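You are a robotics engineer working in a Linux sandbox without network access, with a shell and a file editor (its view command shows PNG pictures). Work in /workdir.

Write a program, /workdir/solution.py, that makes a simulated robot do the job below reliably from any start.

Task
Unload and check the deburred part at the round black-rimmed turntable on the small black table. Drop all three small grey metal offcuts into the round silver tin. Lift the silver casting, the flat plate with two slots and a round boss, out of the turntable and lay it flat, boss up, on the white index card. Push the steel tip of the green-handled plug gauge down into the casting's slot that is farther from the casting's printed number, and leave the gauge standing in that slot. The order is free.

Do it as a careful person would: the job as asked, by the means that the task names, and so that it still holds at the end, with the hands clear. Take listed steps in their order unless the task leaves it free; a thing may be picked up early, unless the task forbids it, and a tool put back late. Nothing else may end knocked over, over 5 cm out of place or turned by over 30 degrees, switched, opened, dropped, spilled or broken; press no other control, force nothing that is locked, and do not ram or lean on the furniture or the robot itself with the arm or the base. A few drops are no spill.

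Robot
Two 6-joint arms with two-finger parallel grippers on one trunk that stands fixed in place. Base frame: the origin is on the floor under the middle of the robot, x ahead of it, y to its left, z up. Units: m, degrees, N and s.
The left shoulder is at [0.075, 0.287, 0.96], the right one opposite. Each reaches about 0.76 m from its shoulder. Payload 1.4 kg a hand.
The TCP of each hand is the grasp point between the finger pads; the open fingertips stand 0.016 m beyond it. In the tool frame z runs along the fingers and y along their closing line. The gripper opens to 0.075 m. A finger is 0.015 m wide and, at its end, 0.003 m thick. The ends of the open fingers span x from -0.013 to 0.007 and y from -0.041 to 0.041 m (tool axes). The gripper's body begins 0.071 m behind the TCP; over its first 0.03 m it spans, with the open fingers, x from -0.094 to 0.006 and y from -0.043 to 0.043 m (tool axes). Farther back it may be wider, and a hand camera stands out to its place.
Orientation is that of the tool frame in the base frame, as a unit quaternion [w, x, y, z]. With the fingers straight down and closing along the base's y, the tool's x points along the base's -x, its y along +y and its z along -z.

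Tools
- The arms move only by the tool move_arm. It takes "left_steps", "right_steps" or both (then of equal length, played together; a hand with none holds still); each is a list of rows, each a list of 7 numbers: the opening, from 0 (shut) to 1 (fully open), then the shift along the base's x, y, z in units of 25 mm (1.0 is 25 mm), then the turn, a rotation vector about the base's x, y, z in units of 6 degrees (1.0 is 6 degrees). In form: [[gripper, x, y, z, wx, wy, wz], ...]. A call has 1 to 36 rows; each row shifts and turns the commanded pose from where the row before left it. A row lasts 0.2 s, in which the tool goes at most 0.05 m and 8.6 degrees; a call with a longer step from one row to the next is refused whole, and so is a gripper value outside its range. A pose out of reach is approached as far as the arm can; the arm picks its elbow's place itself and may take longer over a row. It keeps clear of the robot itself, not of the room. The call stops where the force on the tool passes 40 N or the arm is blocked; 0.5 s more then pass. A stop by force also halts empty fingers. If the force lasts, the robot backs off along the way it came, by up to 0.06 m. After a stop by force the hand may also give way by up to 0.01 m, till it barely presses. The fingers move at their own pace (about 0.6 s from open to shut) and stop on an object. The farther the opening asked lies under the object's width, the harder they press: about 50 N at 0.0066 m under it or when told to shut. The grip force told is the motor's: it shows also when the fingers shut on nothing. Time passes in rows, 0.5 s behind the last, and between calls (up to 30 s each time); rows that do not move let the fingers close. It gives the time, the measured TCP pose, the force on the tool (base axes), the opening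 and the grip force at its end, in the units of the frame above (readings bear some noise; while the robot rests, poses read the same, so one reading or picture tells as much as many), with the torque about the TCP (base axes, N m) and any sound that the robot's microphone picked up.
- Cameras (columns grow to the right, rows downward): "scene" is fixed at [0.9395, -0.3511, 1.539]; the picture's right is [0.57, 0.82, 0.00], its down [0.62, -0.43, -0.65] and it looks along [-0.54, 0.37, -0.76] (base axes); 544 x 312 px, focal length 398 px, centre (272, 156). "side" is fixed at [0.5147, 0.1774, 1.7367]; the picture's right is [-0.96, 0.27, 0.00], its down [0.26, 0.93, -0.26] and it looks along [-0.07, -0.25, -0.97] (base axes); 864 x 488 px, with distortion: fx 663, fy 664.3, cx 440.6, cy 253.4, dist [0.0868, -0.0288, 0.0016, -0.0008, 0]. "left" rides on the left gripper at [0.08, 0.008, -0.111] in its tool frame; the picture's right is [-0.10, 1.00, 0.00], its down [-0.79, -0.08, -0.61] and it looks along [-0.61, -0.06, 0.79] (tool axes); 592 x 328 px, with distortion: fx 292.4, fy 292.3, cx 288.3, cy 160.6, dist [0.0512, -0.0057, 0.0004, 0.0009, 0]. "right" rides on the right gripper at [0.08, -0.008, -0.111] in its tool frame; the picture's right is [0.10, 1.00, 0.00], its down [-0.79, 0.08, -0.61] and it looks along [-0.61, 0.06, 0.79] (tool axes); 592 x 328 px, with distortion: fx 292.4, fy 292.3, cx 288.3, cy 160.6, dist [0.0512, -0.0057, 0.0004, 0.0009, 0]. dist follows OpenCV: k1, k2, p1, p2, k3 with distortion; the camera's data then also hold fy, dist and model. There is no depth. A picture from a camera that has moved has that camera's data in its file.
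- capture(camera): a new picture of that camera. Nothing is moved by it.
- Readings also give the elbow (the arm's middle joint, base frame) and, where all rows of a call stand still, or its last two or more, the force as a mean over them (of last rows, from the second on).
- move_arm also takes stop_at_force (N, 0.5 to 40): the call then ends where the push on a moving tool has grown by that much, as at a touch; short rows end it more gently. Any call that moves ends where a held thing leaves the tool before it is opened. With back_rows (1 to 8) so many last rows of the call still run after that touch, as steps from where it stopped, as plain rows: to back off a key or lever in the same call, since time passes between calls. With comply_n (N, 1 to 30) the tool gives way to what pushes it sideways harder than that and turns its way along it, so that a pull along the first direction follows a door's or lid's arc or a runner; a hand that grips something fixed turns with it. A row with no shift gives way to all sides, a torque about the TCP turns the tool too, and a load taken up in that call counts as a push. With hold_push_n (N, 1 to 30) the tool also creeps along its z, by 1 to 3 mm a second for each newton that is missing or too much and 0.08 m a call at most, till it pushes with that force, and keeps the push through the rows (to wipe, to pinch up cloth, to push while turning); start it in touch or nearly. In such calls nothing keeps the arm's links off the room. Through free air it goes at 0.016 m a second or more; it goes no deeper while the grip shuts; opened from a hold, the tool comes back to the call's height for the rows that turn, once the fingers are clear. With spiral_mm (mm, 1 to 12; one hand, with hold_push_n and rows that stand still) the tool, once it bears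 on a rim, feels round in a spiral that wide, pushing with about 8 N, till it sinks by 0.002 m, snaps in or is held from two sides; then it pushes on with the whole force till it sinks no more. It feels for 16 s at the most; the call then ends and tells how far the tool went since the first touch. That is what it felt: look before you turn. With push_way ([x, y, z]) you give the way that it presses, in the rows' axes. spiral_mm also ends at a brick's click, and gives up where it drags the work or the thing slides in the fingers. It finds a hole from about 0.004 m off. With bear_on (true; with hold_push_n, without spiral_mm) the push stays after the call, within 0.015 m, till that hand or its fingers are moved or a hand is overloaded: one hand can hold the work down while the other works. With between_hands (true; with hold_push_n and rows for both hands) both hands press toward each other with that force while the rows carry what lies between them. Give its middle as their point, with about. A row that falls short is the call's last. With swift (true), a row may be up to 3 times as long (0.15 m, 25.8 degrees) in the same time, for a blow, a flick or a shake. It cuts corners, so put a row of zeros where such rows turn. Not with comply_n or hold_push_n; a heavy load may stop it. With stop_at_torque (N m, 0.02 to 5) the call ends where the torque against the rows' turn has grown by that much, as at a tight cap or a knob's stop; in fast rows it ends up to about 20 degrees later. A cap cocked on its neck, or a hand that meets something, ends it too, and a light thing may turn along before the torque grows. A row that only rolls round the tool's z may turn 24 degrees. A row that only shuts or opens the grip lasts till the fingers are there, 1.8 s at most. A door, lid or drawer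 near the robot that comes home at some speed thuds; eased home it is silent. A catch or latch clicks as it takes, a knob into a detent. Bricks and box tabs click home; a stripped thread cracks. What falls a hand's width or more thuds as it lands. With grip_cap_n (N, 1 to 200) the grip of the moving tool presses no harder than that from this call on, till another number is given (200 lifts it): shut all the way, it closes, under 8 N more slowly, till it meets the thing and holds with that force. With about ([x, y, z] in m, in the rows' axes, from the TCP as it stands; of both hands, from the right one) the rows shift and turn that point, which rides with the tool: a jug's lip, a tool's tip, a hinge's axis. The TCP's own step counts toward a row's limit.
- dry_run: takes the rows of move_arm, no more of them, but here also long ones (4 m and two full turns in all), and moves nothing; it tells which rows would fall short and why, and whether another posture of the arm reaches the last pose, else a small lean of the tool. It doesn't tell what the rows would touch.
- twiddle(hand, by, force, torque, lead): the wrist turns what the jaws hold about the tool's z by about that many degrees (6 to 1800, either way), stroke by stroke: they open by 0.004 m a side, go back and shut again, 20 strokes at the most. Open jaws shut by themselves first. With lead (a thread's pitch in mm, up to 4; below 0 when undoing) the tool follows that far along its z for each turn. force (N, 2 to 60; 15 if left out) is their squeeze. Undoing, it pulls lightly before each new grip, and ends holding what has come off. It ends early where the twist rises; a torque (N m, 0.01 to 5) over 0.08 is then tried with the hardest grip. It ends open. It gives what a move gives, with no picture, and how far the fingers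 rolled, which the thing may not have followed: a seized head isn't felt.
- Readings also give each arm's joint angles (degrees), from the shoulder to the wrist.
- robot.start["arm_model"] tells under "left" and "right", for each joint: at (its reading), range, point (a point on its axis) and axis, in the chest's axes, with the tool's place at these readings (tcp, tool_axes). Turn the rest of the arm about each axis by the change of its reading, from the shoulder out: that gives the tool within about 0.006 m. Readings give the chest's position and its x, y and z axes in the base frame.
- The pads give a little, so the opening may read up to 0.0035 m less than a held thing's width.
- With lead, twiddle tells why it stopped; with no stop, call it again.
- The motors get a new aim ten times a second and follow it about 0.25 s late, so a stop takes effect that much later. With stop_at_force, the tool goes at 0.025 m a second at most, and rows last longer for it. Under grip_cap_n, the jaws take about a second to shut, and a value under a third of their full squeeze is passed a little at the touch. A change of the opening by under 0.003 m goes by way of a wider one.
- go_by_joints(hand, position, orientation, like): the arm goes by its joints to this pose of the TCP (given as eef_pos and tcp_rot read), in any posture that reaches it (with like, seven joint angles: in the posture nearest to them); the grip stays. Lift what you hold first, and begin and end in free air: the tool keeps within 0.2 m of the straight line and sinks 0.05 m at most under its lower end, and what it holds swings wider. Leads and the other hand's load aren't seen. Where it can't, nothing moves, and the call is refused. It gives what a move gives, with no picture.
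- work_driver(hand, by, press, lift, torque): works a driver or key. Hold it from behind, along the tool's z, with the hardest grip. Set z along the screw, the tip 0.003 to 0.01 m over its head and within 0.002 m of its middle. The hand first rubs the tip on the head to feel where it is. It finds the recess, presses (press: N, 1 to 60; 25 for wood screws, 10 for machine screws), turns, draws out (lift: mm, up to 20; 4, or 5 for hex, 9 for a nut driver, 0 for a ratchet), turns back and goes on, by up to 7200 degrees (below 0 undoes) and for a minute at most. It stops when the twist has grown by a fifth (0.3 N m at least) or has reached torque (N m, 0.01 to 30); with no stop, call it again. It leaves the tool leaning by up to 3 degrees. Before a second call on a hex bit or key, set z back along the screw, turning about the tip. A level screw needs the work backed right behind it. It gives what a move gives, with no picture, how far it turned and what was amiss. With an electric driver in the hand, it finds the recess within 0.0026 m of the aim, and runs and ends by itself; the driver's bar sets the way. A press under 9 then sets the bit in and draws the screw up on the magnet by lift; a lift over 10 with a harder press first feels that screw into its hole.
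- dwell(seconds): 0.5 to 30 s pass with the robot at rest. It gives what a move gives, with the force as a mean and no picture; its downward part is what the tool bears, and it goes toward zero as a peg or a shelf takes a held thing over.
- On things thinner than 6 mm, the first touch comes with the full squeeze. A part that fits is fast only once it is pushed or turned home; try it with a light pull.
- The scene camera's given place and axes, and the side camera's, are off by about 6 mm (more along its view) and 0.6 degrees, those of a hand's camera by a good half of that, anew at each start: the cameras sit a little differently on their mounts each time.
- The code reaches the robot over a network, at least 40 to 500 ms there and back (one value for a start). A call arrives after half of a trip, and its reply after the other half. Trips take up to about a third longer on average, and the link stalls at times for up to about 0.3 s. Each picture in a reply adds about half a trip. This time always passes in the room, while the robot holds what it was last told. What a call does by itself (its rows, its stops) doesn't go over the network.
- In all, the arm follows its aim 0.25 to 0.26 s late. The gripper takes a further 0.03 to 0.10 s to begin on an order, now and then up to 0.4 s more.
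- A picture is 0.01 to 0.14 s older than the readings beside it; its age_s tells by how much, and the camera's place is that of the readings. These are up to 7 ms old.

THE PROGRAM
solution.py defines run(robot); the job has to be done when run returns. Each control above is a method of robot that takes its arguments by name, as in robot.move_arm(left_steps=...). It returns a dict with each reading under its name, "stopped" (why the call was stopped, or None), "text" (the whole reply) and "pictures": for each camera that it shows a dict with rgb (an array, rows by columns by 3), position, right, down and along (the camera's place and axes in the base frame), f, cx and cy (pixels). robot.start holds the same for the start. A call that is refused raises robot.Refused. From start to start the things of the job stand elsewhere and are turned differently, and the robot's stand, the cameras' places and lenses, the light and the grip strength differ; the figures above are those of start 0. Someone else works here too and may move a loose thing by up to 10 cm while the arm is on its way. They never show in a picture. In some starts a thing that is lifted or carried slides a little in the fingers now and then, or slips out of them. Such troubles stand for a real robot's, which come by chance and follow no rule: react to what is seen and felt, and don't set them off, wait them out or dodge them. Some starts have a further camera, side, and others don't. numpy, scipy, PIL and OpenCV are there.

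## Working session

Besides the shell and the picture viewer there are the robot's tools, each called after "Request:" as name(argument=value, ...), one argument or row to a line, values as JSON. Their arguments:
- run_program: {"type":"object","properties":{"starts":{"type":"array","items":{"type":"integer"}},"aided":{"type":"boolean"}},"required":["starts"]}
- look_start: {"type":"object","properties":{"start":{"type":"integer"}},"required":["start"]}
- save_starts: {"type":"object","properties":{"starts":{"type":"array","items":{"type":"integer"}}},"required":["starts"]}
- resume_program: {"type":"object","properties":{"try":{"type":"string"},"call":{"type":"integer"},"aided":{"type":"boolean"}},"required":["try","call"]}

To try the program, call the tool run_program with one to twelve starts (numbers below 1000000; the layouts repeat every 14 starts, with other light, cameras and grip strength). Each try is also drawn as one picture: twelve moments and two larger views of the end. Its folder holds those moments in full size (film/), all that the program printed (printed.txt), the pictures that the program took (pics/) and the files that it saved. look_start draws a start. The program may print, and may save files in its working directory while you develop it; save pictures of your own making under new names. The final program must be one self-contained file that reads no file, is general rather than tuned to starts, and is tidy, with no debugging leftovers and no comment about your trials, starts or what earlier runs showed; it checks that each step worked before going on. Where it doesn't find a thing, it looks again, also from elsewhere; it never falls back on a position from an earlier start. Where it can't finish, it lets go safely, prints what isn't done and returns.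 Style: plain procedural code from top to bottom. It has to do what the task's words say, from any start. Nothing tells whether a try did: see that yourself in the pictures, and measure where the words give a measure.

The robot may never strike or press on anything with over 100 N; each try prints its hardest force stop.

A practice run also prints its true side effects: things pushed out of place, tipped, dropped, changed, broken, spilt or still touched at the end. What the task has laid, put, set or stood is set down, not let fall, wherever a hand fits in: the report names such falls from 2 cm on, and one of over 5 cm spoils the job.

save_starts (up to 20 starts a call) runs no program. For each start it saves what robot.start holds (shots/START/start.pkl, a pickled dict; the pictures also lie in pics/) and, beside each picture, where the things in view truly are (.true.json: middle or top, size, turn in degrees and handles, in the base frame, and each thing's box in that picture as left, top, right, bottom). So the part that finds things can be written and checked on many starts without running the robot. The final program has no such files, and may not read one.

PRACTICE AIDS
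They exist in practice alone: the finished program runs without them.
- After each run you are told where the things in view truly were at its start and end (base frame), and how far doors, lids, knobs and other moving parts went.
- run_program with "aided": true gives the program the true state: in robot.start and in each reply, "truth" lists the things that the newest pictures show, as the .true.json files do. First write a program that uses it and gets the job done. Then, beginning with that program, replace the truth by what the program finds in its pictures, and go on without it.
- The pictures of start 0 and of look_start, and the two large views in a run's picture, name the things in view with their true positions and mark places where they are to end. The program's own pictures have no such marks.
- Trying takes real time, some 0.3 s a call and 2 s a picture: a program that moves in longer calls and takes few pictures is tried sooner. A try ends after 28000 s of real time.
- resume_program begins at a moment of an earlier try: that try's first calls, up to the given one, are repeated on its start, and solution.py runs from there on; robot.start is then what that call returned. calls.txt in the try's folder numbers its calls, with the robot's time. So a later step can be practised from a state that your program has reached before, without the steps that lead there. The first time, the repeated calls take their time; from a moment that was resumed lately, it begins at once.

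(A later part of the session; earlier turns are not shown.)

```bash
cd /workdir && wc -l src/*.py && cat build.sh && cat src/1_geometry.py && cat src/debug.py
```

```text
  314 src/1_geometry.py
  255 src/2_vision.py
  298 src/3_motion.py
  247 src/4_look.py
  531 src/5_job.py
  109 src/debug.py
 1754 total
#!/bin/bash
# build.sh            -> final solution.py
# build.sh "dict(verbose=1)" [experiment.py] -> with debug hooks
cd /workdir; cat src/[0-9]_*.py > solution.py
if [ -n "$1" ]; then echo -e "\n\nOPT=$1" >> solution.py; cat src/debug.py >> solution.py; [ -n "$2" ] && cat "$2" >> solution.py; fi
python3 -m py_compile solution.py && wc -l solution.py; rm -rf __pycache__
"""Unload the deburring turntable: offcuts into the tin, casting onto the card, gauge into its slot.

Everything on the table is found by fitting the edges of simple solid models to the pictures.
The same fit tells where a hand truly is, which corrects the arms' readings. Grasps and paths
are chosen by reach and clearance, and every step is checked and repeated if it failed.
Poses are 4 x 4 matrices in the base frame, in metres; the models are written in millimetres.
"""
from functools import lru_cache
from itertools import product

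import cv2
import numpy as np
from scipy.linalg import block_diag
from scipy.spatial import ConvexHull
from scipy.spatial.transform import Rotation

UP = np.array([0.0, 0.0, 1.0])
TABLE_HEIGHT = 0.74
FULL_OPENING = 0.075


# ---------------------------------------------------------------- poses

def unit(v):
    return v / np.maximum(np.linalg.norm(v, axis=-1, keepdims=True), 1e-12)


def pose(place=(0, 0, 0), axes=np.eye(3)):
    T = np.eye(4)
    T[:3, :3], T[:3, 3] = axes, place
    return T


def turned(axis, degrees):
    i, j = dict(x=(1, 2), y=(2, 0), z=(0, 1))[axis]
    T, cos, sin = np.eye(4), np.cos(np.radians(degrees)), np.sin(np.radians(degrees))
    T[i, i], T[i, j], T[j, i], T[j, j] = cos, -sin, sin, cos
    return T


def flat_pose(x, y, z, yaw):
    return pose((x, y, z)) @ turned("z", yaw)


def raised(T, height):
    return pose(UP * height) @ T


def apply(T, points):
    return np.asarray(points, float) @ T[:3, :3].T + T[:3, 3]


def nudge(T, step, about=None):
    """T moved by a step: a shift and a rotation vector about a point (T's origin by default)."""
    about = T[:3, 3] if about is None else about
    turn = Rotation.from_rotvec(step[3:]).as_matrix()
    return pose(about + turn @ (T[:3, 3] - about) + step[:3], turn @ T[:3, :3])


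def step_between(start, end, about=None):
    """The step that nudges start to end."""
    about = start[:3, 3] if about is None else about
    motion = end @ np.linalg.inv(start)
    return np.r_[apply(motion, about) - about, Rotation.from_matrix(motion[:3, :3]).as_rotvec()]


def distance(first, second):
    return np.linalg.norm(first[:3, 3] - second[:3, 3])


def heading(vector):
    return np.degrees(np.arctan2(vector[1], vector[0]))


def tilt(T):
    return np.degrees(np.arccos(np.clip(T[2, 2], -1, 1)))


def spread(shift, turn, rise=None, lean=None):
    """Standard deviations of a step, from millimetres and degrees."""
    rise, lean = shift if rise is None else rise, turn if lean is None else lean
    return np.r_[np.array([shift, shift, rise]) / 1000, np.radians([lean, lean, turn])]


def hand_pose(azimuth, lean):
    """Fingers leaning toward the azimuth, camera underneath; a negative lean has the camera on top."""
    return turned("z", azimuth) @ turned("y", 180 - lean)


# ---------------------------------------------------------------- models
# An edge is a row: start, end, the normals of its two faces, whether it is sharp (otherwise it
# shows only as a silhouette), and its cue.

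ANY, BRIGHT_INSIDE, DARK_INSIDE, GREEN = 0, 1, -1, 2


def circle(x, y, radius, corners=36):
    angles = np.arange(corners) * 2 * np.pi / corners
    return np.c_[x + radius * np.cos(angles), y + radius * np.sin(angles)]


def rectangle(x, y, length, width, yaw=0):
    corners = np.array([[-1, -1], [1, -1], [1, 1], [-1, 1]]) * [length / 2, width / 2]
    return corners @ turned("z", yaw)[:2, :2].T + [x, y]


def rounded(corners):
    """The outline through corners given as x, y and radius."""
    corners, outline = np.array(corners, float), []
    for before, corner, after in zip(np.roll(corners, 1, 0), corners, np.roll(corners, -1, 0)):
        u, v = unit(before[:2] - corner[:2]), unit(after[:2] - corner[:2])
        half = np.arccos(u @ v) / 2
        middle = corner[:2] + unit(u + v) * corner[2] / np.sin(half)
        first, last = (corner[:2] + w * corner[2] / np.tan(half) - middle for w in (u, v))
        outline += [middle + corner[2] * unit(first + k * (last - first)) for k in np.linspace(0, 1, 5)]
    return np.array(outline)


def at_height(outline, z):
    return np.c_[outline, np.full(len(outline), float(z))]


def prism(outline, bottom, top):
    return np.r_[at_height(outline, bottom), at_height(outline, top)]


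def marking(outline, z, cue=ANY):
    points = at_height(outline, z)
    return np.c_[points, np.roll(points, -1, 0), np.tile([*UP, *UP, 1, cue], (len(points), 1))]


def walls(outline, bottom, top, top_outline=None, foot=True, cue=ANY):
    low, high = at_height(outline, bottom), at_height(outline if top_outline is None else top_outline, top)
    normals = unit(np.cross(np.roll(low, -1, 0) - low, high - low))
    previous, ones = np.roll(normals, 1, 0), np.ones((len(low), 1))
    edges = [np.c_[high, np.roll(high, -1, 0), normals, ones * UP, ones, ones * cue],
             np.c_[low, high, normals, previous, (normals * previous).sum(1) < 0.8, ones * cue]]
    if foot:
        edges.append(np.c_[low, np.roll(low, -1, 0), normals, -ones * UP, ones, ones * cue])
    return np.vstack(edges)


def solid(corners):
    planes = ConvexHull(corners).equations
    middle = (corners.min(0) + corners.max(0)) / 2
    return dict(corners=corners, middle=middle, radius=np.linalg.norm(corners - middle, axis=1).max(),
                planes=planes[np.unique(planes.round(3), axis=0, return_index=True)[1]])


def model(edges, hulls):
    edges = np.vstack(edges + [np.zeros((0, 14))])
    edges[:, :6] /= 1000
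    return dict(edges=edges, solids=[solid(np.array(corners, float) / 1000) for corners in hulls])


def surface_points(solids, spacing):
    points = []
    for part in solids:
        for a, b, c in part["corners"][ConvexHull(part["corners"]).simplices]:
            n = int(max(np.linalg.norm([a - b, b - c, c - a], axis=1)) / spacing) + 1
            i, j = np.triu_indices(n + 1)
            points.append(a + np.outer(i, b - a) / n + np.outer(n - j, c - a) / n)
    points = np.vstack([part["corners"] for part in solids] + points)
    return points[np.unique((points / spacing).round(), axis=0, return_index=True)[1]]


def along_edges(edges, spacing):
    """Evenly spaced points on edges: their places, directions and cues."""
    runs = edges[:, 3:6] - edges[:, :3]
    ends = np.r_[0, np.cumsum(np.linalg.norm(runs, axis=1))]
    marks = np.arange(spacing / 2, ends[-1], spacing)
    k = np.searchsorted(ends, marks) - 1
    directions = unit(runs[k])
    return edges[k, :3] + directions * (marks - ends[k])[:, None], directions, edges[k, 13]


def table_model():
    """The table with what is fixed to it; the origin is on its top, on the turntable's axis."""
    blocks = [(TABLE_TOP, -25, 0),
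              (rectangle(35.7, -169.3, 155, 58.2, -78.4), 0, 8.6),    # belt guard
              (circle(0, 0, 96.8), 0, 48.5),                          # turntable
              (circle(61.5, -298.5, 48), 32.2, 38.4),                 # motor flange
              (circle(-155.5, -348.8, 6.1, 16), 0, 8),                # bolts
              (circle(-181.4, 68.2, 6.1, 16), 0, 8),
              (circle(-11.6, -295.9, 8.4, 16), 0, 14.5),              # cable gland
              (rectangle(109.2, -59.1, 20.8, 40.4, 4.2), 0, 56.5)]    # sensor
    cap = (circle(61.5, -298.5, 32.2), 38.4, 62.5)
    motor_base = prism(circle(61.5, -298.5, 44, 12), 0, 32)
    cable = np.r_[prism(circle(-11.6, -295.9, 5, 6), 14, 45), prism(circle(30, -298, 5, 6), 45, 62)]
    far_bolt = prism(circle(124, 38, 12, 8), 0, 8)
    return model([walls(*block) for block in blocks] + [walls(*cap, foot=False)],
                 [prism(*block) for block in blocks + [cap]] + [motor_base, cable, far_bolt])


def casting_model():
    """The origin is under the plate's middle, and x points to the boss."""
    body = [(83.6, -49.7, 14.8), (83.6, 49.7, 14.8), (-70, 49.7, 3), (-60.1, -49.7, 5)]
    tab = [(-84.6, 49.7, 12.7), (-84.6, 18.5, 12.7), (-65.8, 6.9, 3)]
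    outline, thickness = rounded(body[:2] + tab + body[3:]), PLATE * 1000
    slots = [rounded([(-53, y - 6.5, 4.4), (1.2, y - 6.5, 6.4), (1.2, y + 6.5, 6.4), (-53, y + 6.5, 4.4)])
             for y in (-20, 20)]
    return model([walls(outline, 0, thickness), marking(circle(48.3, 0.4, 9), 45, DARK_INSIDE),
                  walls(circle(48.3, 0.4, 20.6), thickness + 3, 45, circle(48.3, 0.4, 19.5), foot=False)]
                 + [marking(slot, thickness, DARK_INSIDE) for slot in slots],
                 [prism(rounded(body), 0, thickness), prism(outline[10:25], 0, thickness),
                  prism(circle(48.3, 0.4, 20, 18), thickness, 45)])


def tin_model():
    rings = [at_height(circle(0, 0, radius, 16), z) for radius, z in ((42, 0), (40, 0), (45.4, 49.5), (43.4, 49.5))]
    return model([walls(circle(0, 0, 42.1), 0, 49.5, circle(0, 0, 45.2), foot=False), marking(circle(0, 0, 43.2), 49.5)],
                 [np.vstack([ring[[k - 2, k - 1, k]] for ring in rings]) for k in range(16)])


def gauge_model():
    """The origin is at the end of the steel tip, and z points along the handle."""
    return model([walls(circle(0, 0, 6.1, 24), 0, 29.5), walls(circle(0, 0, 7.6, 24), 29.5, 85, cue=GREEN)],
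                 [prism(circle(0, 0, 6.1, 12), 0, 29.5), prism(circle(0, 0, 7.3, 12), 29.5, 85)])


def finger_outline():
    """The open fingers as their own camera sees them, in the tool frame."""
    line = np.array([(-66, 0, -55.3), (-40, 0, -34.8), (-6.8, 0, 14.4), (6.9, 0, 14.4), (6.9, 2.6, 14.4),
                     (6.9, 6.7, -10.1), (6.9, 12.9, -26.1), (6.9, 21.4, -46.1)]) + [0, FULL_OPENING * 500, 0]
    facing = np.tile([1, 0, 0, 1, 0, 0, 1, ANY], (len(line) - 1, 1))
    return model([np.c_[line[:-1] * [1, side, 1], line[1:] * [1, side, 1], facing] for side in (1, -1)], [])


@lru_cache(maxsize=None)
def hand_model(opening_mm):
    """Two pieces of each finger, the body, the wrist and the camera on its stalk, in the tool frame."""
    end = [(7, 0, 15), (7, 3, 15), (-7, 0, 16), (-7, 3, 16)]
    waist = [(7, 0, -10), (7, 7, -10), (-34, 1, -10), (-34, 7, -10)]
    root = [(7, 0, -60), (7, 27, -58), (-72, 2, -42), (-91, 2, -54), (-91, 20, -60), (-91, 2, -60)]
    half = opening_mm / 2
    hulls = [(np.array(part) + [0, half, 0]) * [1, side, 1] for part in (end + waist, waist + root) for side in (1, -1)]
    hulls += [prism(rectangle(-44, 0, 100, 2 * max(half + 28, 48)), -100, -62),
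              prism(circle(-46, 0, 36, 8), -205, -100),
              prism(rectangle(28, 0, 90, 24), -120, -104),
              apply(pose((85, 0, -117)) @ turned("y", -38), prism(rectangle(0, 0, 26, 42), -15, 13))]
    hand = model([], hulls)
    hand["points"] = np.r_[surface_points(hand["solids"][:2], 0.005), surface_points(hand["solids"][2:], 0.014)]
    return hand


TABLE_TOP = np.array([(-205.7, 92.3), (-176.9, -374.8), (119.1, -355.9), (152, 115.1)])
PLATE = 0.015
BOSS = np.array([0.0483, 0.0004, 0.030])
SLOT = np.array([-0.026, 0.020, PLATE])
NUMBER = np.array([0.012, 0.038, PLATE])
OFFCUT_OUTLINE = np.array([(-11.3, -7), (11.3, -7), (7.4, 7), (-7.4, 7)])
MODELS = dict(table=table_model(), casting=casting_model(), tin=tin_model(), gauge=gauge_model(),
              card=model([marking(rectangle(0, 0, 127, 76), 2, BRIGHT_INSIDE)], []),
              air=model([], [prism(TABLE_TOP, 0, 45)]),
              offcut=model([walls(OFFCUT_OUTLINE, -4, 4)], [prism(OFFCUT_OUTLINE, -4, 4)]))
SURFACES = {kind: surface_points(MODELS[kind]["solids"], 0.007) for kind in ("casting", "tin", "gauge", "offcut")}
SURFACES["card"] = along_edges(MODELS["card"]["edges"], 0.007)[0]


def new_thing(kind, T):
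    return dict(kind=kind, model=MODELS[kind], T=T, sure=True)


def all_of(cell, kind):
    return [thing for thing in cell["things"] if thing["kind"] == kind]


def one(cell, kind):
    return next(iter(all_of(cell, kind)), None)


def others(cell, *things):
    return [other for other in cell["things"] if not any(other is thing for thing in things)]


def depth_outside(points, things, within=0.05):
    """How far each point is from the nearest solid; negative inside."""
    gaps = np.full(len(points), within)
    for thing in things:
        local = apply(np.linalg.inv(thing["T"]), points)
        low, high = local.min(0) - within, local.max(0) + within
        for part in thing["model"]["solids"]:
            if np.linalg.norm(np.clip(part["middle"], low, high) - part["middle"]) < part["radius"]:
                gaps = np.minimum(gaps, (local @ part["planes"][:, :3].T + part["planes"][:, 3]).max(1))
    return gaps


def hidden(points, eye, things):
    """Whether a solid lies between each point and the eye."""
    covered = np.zeros(len(points), bool)
    for thing in things:
        inverse = np.linalg.inv(thing["T"])
        local, source = apply(inverse, points), apply(inverse, eye)
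        lines = unit(local - source)
        for part in thing["model"]["solids"]:
            to_middle = part["middle"] - source
            near = to_middle @ to_middle - (lines @ to_middle) ** 2 < part["radius"] ** 2
            if near.any():
                normals, offsets = part["planes"][:, :3], part["planes"][:, 3] + 0.0012
                start = local[near] @ normals.T + offsets
                change = normals @ source + offsets - start
                cross = -start / np.where(np.abs(change) < 1e-12, 1e-12, change)
                enter, leave = np.where(change < 0, cross, 0).max(1), np.where(change >= 0, cross, 1).min(1)
                covered[near] |= np.maximum(enter, 0) < np.minimum(leave, 1)
    return covered


def inside_table(table, points):
    """How far points lie inside the edge of the table's top."""
    sides = table["model"]["solids"][0]["planes"]
    sides = sides[np.abs(sides[:, 2]) < 0.5]
    return -(apply(np.linalg.inv(table["T"]), points) @ sides[:, :3].T + sides[:, 3]).max(-1)




# ================= debug hooks
import pickle, time, traceback, sys, copy
np.set_printoptions(precision=1, suppress=True, linewidth=220, legacy='1.25')
DBG = dict(calls=0, clock=0, pics=0, truth=None, depth=0, log=[], t0=time.time(), cell=None, moves=[])
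NAMES={'finished casting':'casting','index card':'card','offcut tin':'tin','sprue offcut':'offcut','plug gauge':'gauge'}
DBGF=open('dbg.txt','w')
def P(*a): print('[%d]'%DBG['calls'], ' '*DBG['depth'], *a, file=DBGF, flush=True)
def mm(s): return '%s %s'%(np.array(s[:3])*1e3, np.degrees(s[3:]))
class Proxy:
    def __init__(s, r):
        s.r=r; s.start=r.start; s.Refused=r.Refused
        if OPT.get('noside') and 'pictures' in s.start: s.start['pictures'].pop('side',None)
    def __getattr__(s, n):
        def f(**k):
            r=getattr(s.r,n)(**k); DBG['calls']+=1; DBG['clock']=r.get('clock',DBG['clock'])
            if r.get('truth'): DBG['truth']=r['truth']
            if n!='capture':
                extra=[l for l in r['text'].split('\n') if not l.startswith(('left_','right_','clock','chest')) and 'joints allow' not in l and not l.startswith('stops so far')]
                if r['stopped'] or extra: P('!!',r['stopped'],' | '.join(extra)[:400])
                DBG['moves'].append((DBG['calls'],k,{a:b for a,b in r.items() if a not in('text','truth','pictures')}))
            return r
        return f
def strip(cell):
    def th(t): return t and {k:v for k,v in t.items() if k!='model'}
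    c={k:v for k,v in cell.items() if k not in('robot','things','arms','room')}
    c['things']=[th(t) for t in cell['things']]; c['room']=cell['room']
    c['arms']={s:dict(a,held=next((i for i,t in enumerate(cell['things']) if t is a['held']),None)) for s,a in cell['arms'].items()}
    return copy.deepcopy(c)
def unstrip(c,robot):
    c=copy.deepcopy(c); c['robot']=robot
    for t in c['things']: t['model']=MODELS[t['kind']]
    for a in c['arms'].values(): a['held']=None if a['held'] is None else c['things'][a['held']]
    return c
def centre_of(t): return apply(t['T'],UP*.023) if t['kind']=='casting' else apply(t['T'],UP*.025) if t['kind']=='tin' else middle(t)
def vs_truth(t):
    if not DBG['truth'] or 'offset' not in DBG: return ''
    c=[(np.array(x['centre'])+DBG['offset'],x) for x in DBG['truth'] if NAMES.get(x['name'])==t['kind']]
    if not c: return 'unseen'
    p,x=min(c,key=lambda c:np.linalg.norm(c[0]-centre_of(t)))
    return 'err%s yaw %.0f/%s tilt %.1f/%s'%((centre_of(t)-p)*1e3,heading(t['T'][:3,0]),x['yaw'],tilt(t['T']),x['tilt'])
def show(cell):
    for t in cell['things']: P('  .',t['kind'],(centre_of(t)*1e3).round(),'sure' if t['sure'] else 'UNSURE','%.2f'%t.get('support',0),vs_truth(t))
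def trace(name, after=None, before=None):
    f=globals()[name]
    def g(*a,**k):
        if before: before(*a,**k)
        DBG['depth']+=1
        try: r=f(*a,**k)
        finally: DBG['depth']-=1
        if after: after(r,*a,**k)
        else: P(name,'->',r if isinstance(r,(bool,np.bool_,type(None),float,int)) else type(r).__name__)
        return r
    globals()[name]=g
def t_view(v,cell,arm):
    e=hand_error(arm,arm['read']); DBG['pics']+=1
    sup=' '.join('%s %.2f/%d'%(t['kind'][:3],*s) for t in cell['things'] for s in [support([v],[t],others(cell,t))] if s[1]>3)
    P('view',arm['side'],'e',mm(e),'d',mm(e-DBG['e0']),'' if len(arm['samples'])>DBG['n0'] else 'NOT REGISTERED',sup)
    DBG['log'].append(dict(call=DBG['calls'],cam=arm['side'],T=v['T'],K=v['K'],valid=np.packbits(v['valid']),cell=strip(cell),truth=DBG['truth']))
def b_view(cell,arm): DBG['e0']=hand_error(arm,arm['read']); DBG['n0']=len(arm['samples'])
def t_fixed(vs,cell):
    for k,(n,v) in enumerate(zip(cell['cameras'],vs)):
        DBG['log'].append(dict(call=DBG['calls']-len(vs)+1+k,cam=n,T=v['T'],K=v['K'],valid=np.packbits(v['valid']),cell=strip(cell),truth=DBG['truth']))
def t_move(name):
    def t(r,cell,arm,goal,*a,**k):
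        if OPT.get('verbose') or not r: P(name,arm['side'],r,'n',DBG['calls']-DBG['c0'+name],'to',(goal[:3,3]*1e3).round(),'miss',mm(step_between(goal,true_pose(arm))),'F',arm['force'],'w %.1f'%(arm['width']*1e3))
    trace(name,t,lambda *a,**k:DBG.__setitem__('c0'+name,DBG['calls']))
def t_setup(cell,robot):
    DBG['cell']=cell
    c=[x for x in robot.start.get('truth') or [] if x['name']=='finished casting']; DBG['truth']=robot.start.get('truth')
    if c: DBG['offset']=one(cell,'table')['T'][:3,3]-[c[0]['centre'][0]+.0015,c[0]['centre'][1]+.0005,.74]; P('offset',DBG['offset']*1e3)
    for a in cell['arms'].values(): P('mount',a['mount'][:3,3]*1e3)
def checkpoint(name):
    def b(cell,*a,**k):
        P('>>',name); DBG['log'].append(dict(call=DBG['calls'],mark=name,cell=strip(cell),offset=DBG.get('offset')))
    return b
trace('hand_view',t_view,b_view); trace('fixed_views',t_fixed); trace('set_up',t_setup)
t_move('travel'); t_move('move_straight')
trace('survey',lambda r,cell,*a,**k:(P('survey'),show(cell)),checkpoint('survey'))
trace('is_missing',lambda r,cell,t,v: r and P('MISSING',t['kind'],vs_truth(t)))
trace('find_again',lambda r,cell,kind,*a,**k: (not r or cell['surveys']) and P('find_again',kind,r,one(cell,kind) and vs_truth(one(cell,kind))))
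trace('take',lambda r,cell,arm,t,*a,**k: P('take',t['kind'],r,'w %.1f'%(arm['width']*1e3),vs_truth(t),'F',arm['force']))
def pose_txt(T): return '%s az %.0f lean %.0f side %.0f'%((T[:3,3]*1e3).round(),heading(T[:3,1])-90,np.degrees(np.arcsin(-T[2,0])),np.degrees(np.arcsin(T[2,1])))
def t_plan(name):
    def t(r,*a,**k):
        DBG['planning']-=1
        def txt(x): return [txt(y) for y in x] if isinstance(x,(list,tuple)) else x['side'] if isinstance(x,dict) else pose_txt(x) if getattr(x,'shape',0)==(4,4) else round(float(x),3) if isinstance(x,float) else x
        if not DBG['planning'] and name not in('plan_insertion',): P(name,'%.1fs'%(time.time()-DBG['tp']),txt(r))
    def b(*a,**k):
        if not DBG['planning']: DBG['tp']=time.time()
        DBG['planning']+=1
    DBG['planning']=0; trace(name,t,b)
for n in list(globals()):
    if n.startswith('plan_'): t_plan(n)
trace('measure_load',lambda r,cell,arm,views,*a,**k: P('measure_load',r,'sup',['%.2f/%d'%support([v],[arm['held']],others(cell,arm['held'])) for v in views],vs_truth(arm['held']),'grip',mm(step_between(DBG['g0'],arm['grip'])),'w %.1f'%(arm['width']*1e3)),lambda cell,arm,*a,**k:DBG.__setitem__('g0',arm['grip']))
for n in ('approach','drop_in_tin'): trace(n)
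for n in ('clear_offcuts','place_casting','stand_gauge','set_down_casting','insert_gauge','turn_gauge'):
    if n in globals(): trace(n,None,checkpoint(n))
_run=run
def run(robot):
    robot=Proxy(robot)
    try:
        if 'experiment' in globals(): experiment(robot)
        else: _run(robot)
    except Exception: traceback.print_exc(file=sys.stdout); traceback.print_exc(file=DBGF)
    finally:
        if DBG['cell']: DBG['log'].append(dict(call=DBG['calls'],mark='end',cell=strip(DBG['cell']),offset=DBG.get('offset')))
        pickle.dump(dict(log=DBG['log'],moves=DBG['moves']),open('log.pkl','wb')); P('clock %.0fs real %.0fs cpu %.0fs'%(DBG['clock'],time.time()-DBG['t0'],time.process_time()))
```

```bash
cd /workdir && cat src/2_vision.py
```

```text
# ---------------------------------------------------------------- fitting models to pictures

def make_view(picture):
    """An undistorted picture with its camera; tone holds three colour channels and the greenness."""
    rgb = np.ascontiguousarray(picture["rgb"][..., :3])
    height, width = rgb.shape[:2]
    K = np.array([[picture["f"], 0, picture["cx"] - 0.5],
                  [0, picture.get("fy", picture["f"]), picture["cy"] - 0.5], [0, 0, 1]])
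    dist = np.array(picture.get("dist", np.zeros(5)), float)
    columns, rows = cv2.initUndistortRectifyMap(K, dist, None, K, (width, height), cv2.CV_32FC1)
    rgb = cv2.remap(rgb, columns, rows, cv2.INTER_CUBIC, borderMode=cv2.BORDER_REPLICATE)
    tone = cv2.GaussianBlur(np.sqrt(rgb.astype(np.float32) + 8), (0, 0), 0.6)
    green = np.clip(tone[..., 1] / np.maximum(tone[..., 0], tone[..., 2]) - 1.02, 0, 0.2) * 15
    u, _, vt = np.linalg.svd(np.array([picture["right"], picture["down"], picture["along"]], float).T)
    T = pose(picture["position"], u @ vt)
    return dict(rgb=rgb, tone=np.dstack([tone, green]), K=K, T=T, pivot=T[:3, 3], fields={},
                valid=(columns > 2) & (columns < width - 3) & (rows > 2) & (rows < height - 3))


def project(view, points):
    seen = (points - view["T"][:3, 3]) @ view["T"][:3, :3]
    return seen[..., :2] / np.maximum(seen[..., 2:], 1e-3) * np.diag(view["K"])[:2] + view["K"][:2, 2]


def sample(image, pixels):
    pixels = np.clip(pixels, -9, 9999).astype(np.float32)
    return cv2.remap(image, pixels[..., 0], pixels[..., 1], cv2.INTER_LINEAR)


def in_sight(view, points):
    columns, rows = project(view, points).round().astype(int).T
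    height, width = view["valid"].shape
    return view["valid"][np.clip(rows, 0, height - 1), np.clip(columns, 0, width - 1)]


def mask_out(view, thing):
    """Leave out the part of the picture that a thing covers."""
    mask = np.zeros(view["valid"].shape, np.uint8)
    for part in thing["model"]["solids"]:
        corners = apply(thing["T"], part["corners"])
        corners = corners[(corners - view["T"][:3, 3]) @ view["T"][:3, 2] > 0.02]
        if len(corners) > 2:
            cv2.fillConvexPoly(mask, cv2.convexHull(project(view, corners).round().astype(np.int32)), 1)
    view["valid"] &= cv2.dilate(mask, np.ones((5, 5), np.uint8)) == 0


def edge_points(view, thing, things, spacing=4):
    """Points on the edges of a thing that the view should show, some pixels apart."""
    edges, eye = thing["model"]["edges"], view["T"][:3, 3]
    to_eye = apply(np.linalg.inv(thing["T"]), eye) - edges[:, :3]
    first, second = (to_eye * edges[:, 6:9]).sum(1) > 0, (to_eye * edges[:, 9:12]).sum(1) > 0
    points, directions, cues = along_edges(edges[np.where(edges[:, 12] > 0, first | second, first ^ second)], 0.001)
    points, directions = apply(thing["T"], points), directions @ thing["T"][:3, :3].T
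    pixels = project(view, points)
    runs = project(view, points + directions * 0.001) - pixels
    keep = in_sight(view, points)
    keep &= np.diff(np.floor(np.cumsum(np.linalg.norm(runs, axis=1) * keep) / spacing), prepend=0) > 0
    if keep.any():
        keep[keep] = ~hidden(points[keep], eye, things)
    return dict(points=points[keep], pixels=pixels[keep], normals=unit(runs[keep])[:, ::-1] * [1, -1], cues=cues[keep])


def match_edges(view, edges, sigma):
    """For each edge point: how far along its normal the picture's edge lies, and how sure that is."""
    reach = np.ceil(2.5 * sigma) + 2
    offsets = np.arange(-reach, reach + 0.1, 0.5)
    lines = edges["pixels"][:, None] + offsets[:, None] * edges["normals"][:, None]
    along = edges["normals"][:, None, ::-1] * [1.5, -1.5]
    tones = sum(sample(view["tone"], lines + k * along) for k in (-1, 0, 1)) / 3
    change, cues = tones[:, 2:] - tones[:, :-2], edges["cues"][:, None]
    strength = np.sqrt((change[..., :3] ** 2).mean(2)) * (change[..., :3].sum(2) * cues >= 0)
    strength = np.where(cues == GREEN, np.abs(change[..., 3]), strength)
    a, b, c = strength[:, :-2], strength[:, 1:-1], strength[:, 2:]
    peaks = (b > a) & (b >= c) & (sample(view["valid"].astype(np.float32), lines[:, 2:-2]) > 0.9)
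    places = offsets[2:-2] + np.where(peaks, 0.25 * (a - c) / np.minimum(a - 2 * b + c, -1e-6), 0)
    votes = peaks * b ** 2.3 / (b ** 2 + 0.25 ** 2) * np.exp(-0.5 * (places / sigma) ** 2)
    return places[np.arange(len(votes)), votes.argmax(1)], votes.max(1) ** 2 / (votes.sum(1) + 0.05)


def fit(views, things, free, sigmas, occluders=()):
    """Move the free views and things, each given as (item, expected pose, spread), to match the edges.

    Gives the information matrix of the edges.
    """
    slots = {id(item): slice(6 * k, 6 * k + 6) for k, (item, _, _) in enumerate(free)}
    for sigma in sigmas:
        H, b = np.zeros((6 * len(free), 6 * len(free))), np.zeros(6 * len(free))
        for view in views:
            for thing in things:
                if id(view) not in slots and id(thing) not in slots:
                    continue
                edges = edge_points(view, thing, [*things, *occluders])
                if not len(edges["points"]):
                    continue
                misses, weights = match_edges(view, edges, sigma)
                seen = (edges["points"] - view["T"][:3, 3]) @ view["T"][:3, :3]
                across = edges["normals"] * np.diag(view["K"])[:2] / seen[:, 2:]
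                slopes = np.c_[across, -(across * seen[:, :2]).sum(1) / seen[:, 2]] @ view["T"][:3, :3].T
                J = np.zeros((len(misses), len(b)))
                for item, sign in ((view, -1), (thing, 1)):
                    if id(item) in slots:
                        levers = edges["points"] - item.get("pivot", item["T"][:3, 3])
                        J[:, slots[id(item)]] = sign * np.c_[slopes, np.cross(levers, slopes)]
                weights = weights / (1 + sigma ** 2 / 4)
                H += J.T @ (J * weights[:, None])
                b += J.T @ (weights * misses)
        stiffness = np.concatenate([deviations ** -2.0 for _, _, deviations in free])
        offsets = np.concatenate([step_between(expected, item["T"], item.get("pivot")) for item, expected, _ in free])
        steps = np.linalg.solve(H + np.diag(stiffness), b - stiffness * offsets)
        for item, _, _ in free:
            item["T"] = nudge(item["T"], steps[slots[id(item)]], item.get("pivot"))
    return H


def edge_field(view, blur):
    """The picture's edge directions as doubled angles, of length up to about one."""
    if blur not in view["fields"]:
        dx, dy = (cv2.Sobel(view["tone"], cv2.CV_32F, *order) / 8 for order in ((1, 0), (0, 1)))
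        xx, yy, xy = (dx * dx).sum(2) / 3, (dy * dy).sum(2) / 3, (dx * dy).sum(2) / 3
        field = np.dstack([xx - yy, 2 * xy]) / (xx + yy + 0.25 ** 2)[..., None] * view["valid"][..., None]
        view["fields"][blur] = cv2.GaussianBlur(field, (0, 0), blur) * float(np.hypot(1, 0.8 * blur))
    return view["fields"][blur]


def agreement(field, normals):
    x, y = normals[..., 0], normals[..., 1]
    return field[..., 0] * (x * x - y * y) + field[..., 1] * 2 * x * y


def support(views, targets, things):
    """How well the pictures show the targets' edges, from 0 to about 1, and on how many points."""
    total, count = 0.0, 0
    for view in views:
        for target in targets:
            edges = edge_points(view, target, [*things, target])
            if len(edges["points"]):
                total += agreement(sample(edge_field(view, 0.7), edges["pixels"][None]), edges["normals"]).sum()
                count += len(edges["points"])
    return total / (count + 3), count


def likely_steps(views, targets, things, about, deviations, keep=3):
    """A random search, coarse to fine, for steps of the targets that lay their edges on the pictures'."""
    outlines = [(view, edge_points(view, target, [*things, target], 9 if len(targets) > 1 else 5))
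                for view in views for target in targets]
    outlines = [(view, edges) for view, edges in outlines if len(edges["points"])]
    steps, random = np.zeros((1, 6)), np.random.default_rng(0)
    if not outlines:
        return steps
    probes = np.vstack([edges["points"][::5] for _, edges in outlines]) - about
    for blur, scale, wanted in ((5, 1, 12), (3, 0.35, 12), (1.5, 0.15, keep)):
        steps = steps[np.arange(1200) % len(steps)] + random.normal(size=(1200, 6)) * deviations * scale
        turns = Rotation.from_rotvec(-steps[:, 3:]).as_matrix()
        scores = 0
        for view, edges in outlines:
            pixels = project(view, (edges["points"] - about) @ turns + about + steps[:, None, :3])
            scores = scores + agreement(sample(edge_field(view, blur), pixels), edges["normals"]).sum(1)
        pixels, best = project(outlines[0][0], probes @ turns + about + steps[:, None, :3]), []
        for k in np.argsort(-scores)[:150]:
            if len(best) < wanted and all(np.abs(pixels[k] - pixels[j]).mean() > blur / 2 for j in best):
                best.append(k)
        steps = steps[best]
    return steps


def register(view, things, deviations, occluders=()):
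    """Correct a view's pose by the known things in it; gives their support."""
    expected, results = view["T"], []
    steps = likely_steps([view], things, [*things, *occluders], view["pivot"], deviations)
    for step in [np.zeros(6), *steps]:
        view["T"] = np.linalg.inv(nudge(np.eye(4), step, view["pivot"])) @ expected
        fit([view], things, [(view, expected, deviations)], (3, 2, 1.2), occluders)
        results.append((support([view], things, [*things, *occluders]), view["T"]))
    result, view["T"] = max(results, key=lambda r: r[0][0])
    return result


def refine(views, thing, others, deviations, search=True):
    """Correct a thing's pose by registered views; gives its support."""
    expected, results = thing["T"], []
    steps = likely_steps(views, [thing], others, expected[:3, 3], deviations, 2) if search else []
    for step in [np.zeros(6), *steps]:
        thing["T"] = nudge(expected, step)
        fit(views, [thing], [(thing, expected, deviations)], (2.5, 1.8, 1.2, 1), others)
        results.append((support(views, [thing], others), thing["T"]))
    result, thing["T"] = max(results, key=lambda r: r[0][0])
    return result


def plane_grid(low, high, z, cell_size):
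    x, y = (np.arange(low[k], high[k], cell_size) for k in (0, 1))
    return np.stack(np.meshgrid(x, y, [z], indexing="ij"), -1)[:, :, 0]


def visible_cells(view, grid, things):
    points = grid.reshape(-1, 3)
    visible = in_sight(view, points)
    if visible.any():
        visible[visible] = ~hidden(points[visible], view["T"][:3, 3], things)
    return visible.reshape(grid.shape[:2])


def plane_evidence(views, grid, things, blur):
    """For twelve directions: how well the views agree that an edge runs through each point of a grid."""
    evidence, weight = np.zeros((12, *grid.shape[:2]), np.float32), 0.2
    for view in views:
        visible, pixels = visible_cells(view, grid, things), project(view, grid)
        field = sample(edge_field(view, blur), pixels) * visible[..., None]
        per_x, per_y = (project(view, grid + step) - pixels for step in np.eye(3)[:2] * 0.001)
        for k, angle in enumerate(np.arange(12) * np.pi / 12):
            evidence[k] -= agreement(field, unit(per_x * np.cos(angle) + per_y * np.sin(angle)))
        weight = weight + visible
    return (evidence / weight).astype(np.float32)


def scan(views, kind, rest, region, yaws, things, cell_size, apart, count):
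    """The likeliest poses of a model that rests as given, by its upper edges, all over a region."""
    edges = MODELS[kind]["edges"]
    upper = edges[np.maximum(edges[:, 6:9] @ rest[2, :3], edges[:, 9:12] @ rest[2, :3]) > 0.9]
    length = np.linalg.norm(upper[:, 3:6] - upper[:, :3], axis=1).sum()
    points, directions, _ = along_edges(upper, max(length / 150, cell_size))
    points, directions = apply(rest, points), directions @ rest[:3, :3].T
    heights = (points[:, 2] / 0.003).round()
    pad = int(np.linalg.norm(points[:, :2], axis=1).max() / cell_size) + 2
    layers = {}
    for height in np.unique(heights):
        grid = plane_grid(*region, points[heights == height, 2].mean(), cell_size)
        layers[height] = np.pad(plane_evidence(views, grid, things, 1.5), ((0, 0), (pad, pad), (pad, pad)))
    rows, columns = grid.shape[:2]
    best, best_yaw = np.zeros((rows, columns), np.float32), np.zeros((rows, columns))
    for yaw in yaws:
        score = np.zeros_like(best)
        shifts = (apply(turned("z", yaw), points)[:, :2] / cell_size).round().astype(int) + pad
        for (i, j), height, direction in zip(shifts, heights, directions):
            score += layers[height][round((heading(direction) + yaw) / 15) % 12, i:i + rows, j:j + columns]
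        best_yaw[score > best] = yaw
        best = np.maximum(best, score)
    poses = []
    while len(poses) < count and best.max() > 0:
        i, j = np.unravel_index(best.argmax(), best.shape)
        poses.append(flat_pose(*grid[i, j, :2], 0, best_yaw[i, j]) @ rest)
        best[np.linalg.norm(grid - grid[i, j], axis=2) < apart] = 0
    return poses


def brightness(views, points, things):
    """The brightness of points in each view that shows most of them."""
    found = []
    for view in views:
        visible = visible_cells(view, points[None], things)[0]
        if visible.mean() > 0.5:
            found.append(sample(view["tone"], project(view, points[None, visible]))[0, :, :3].mean(1))
    return found
```

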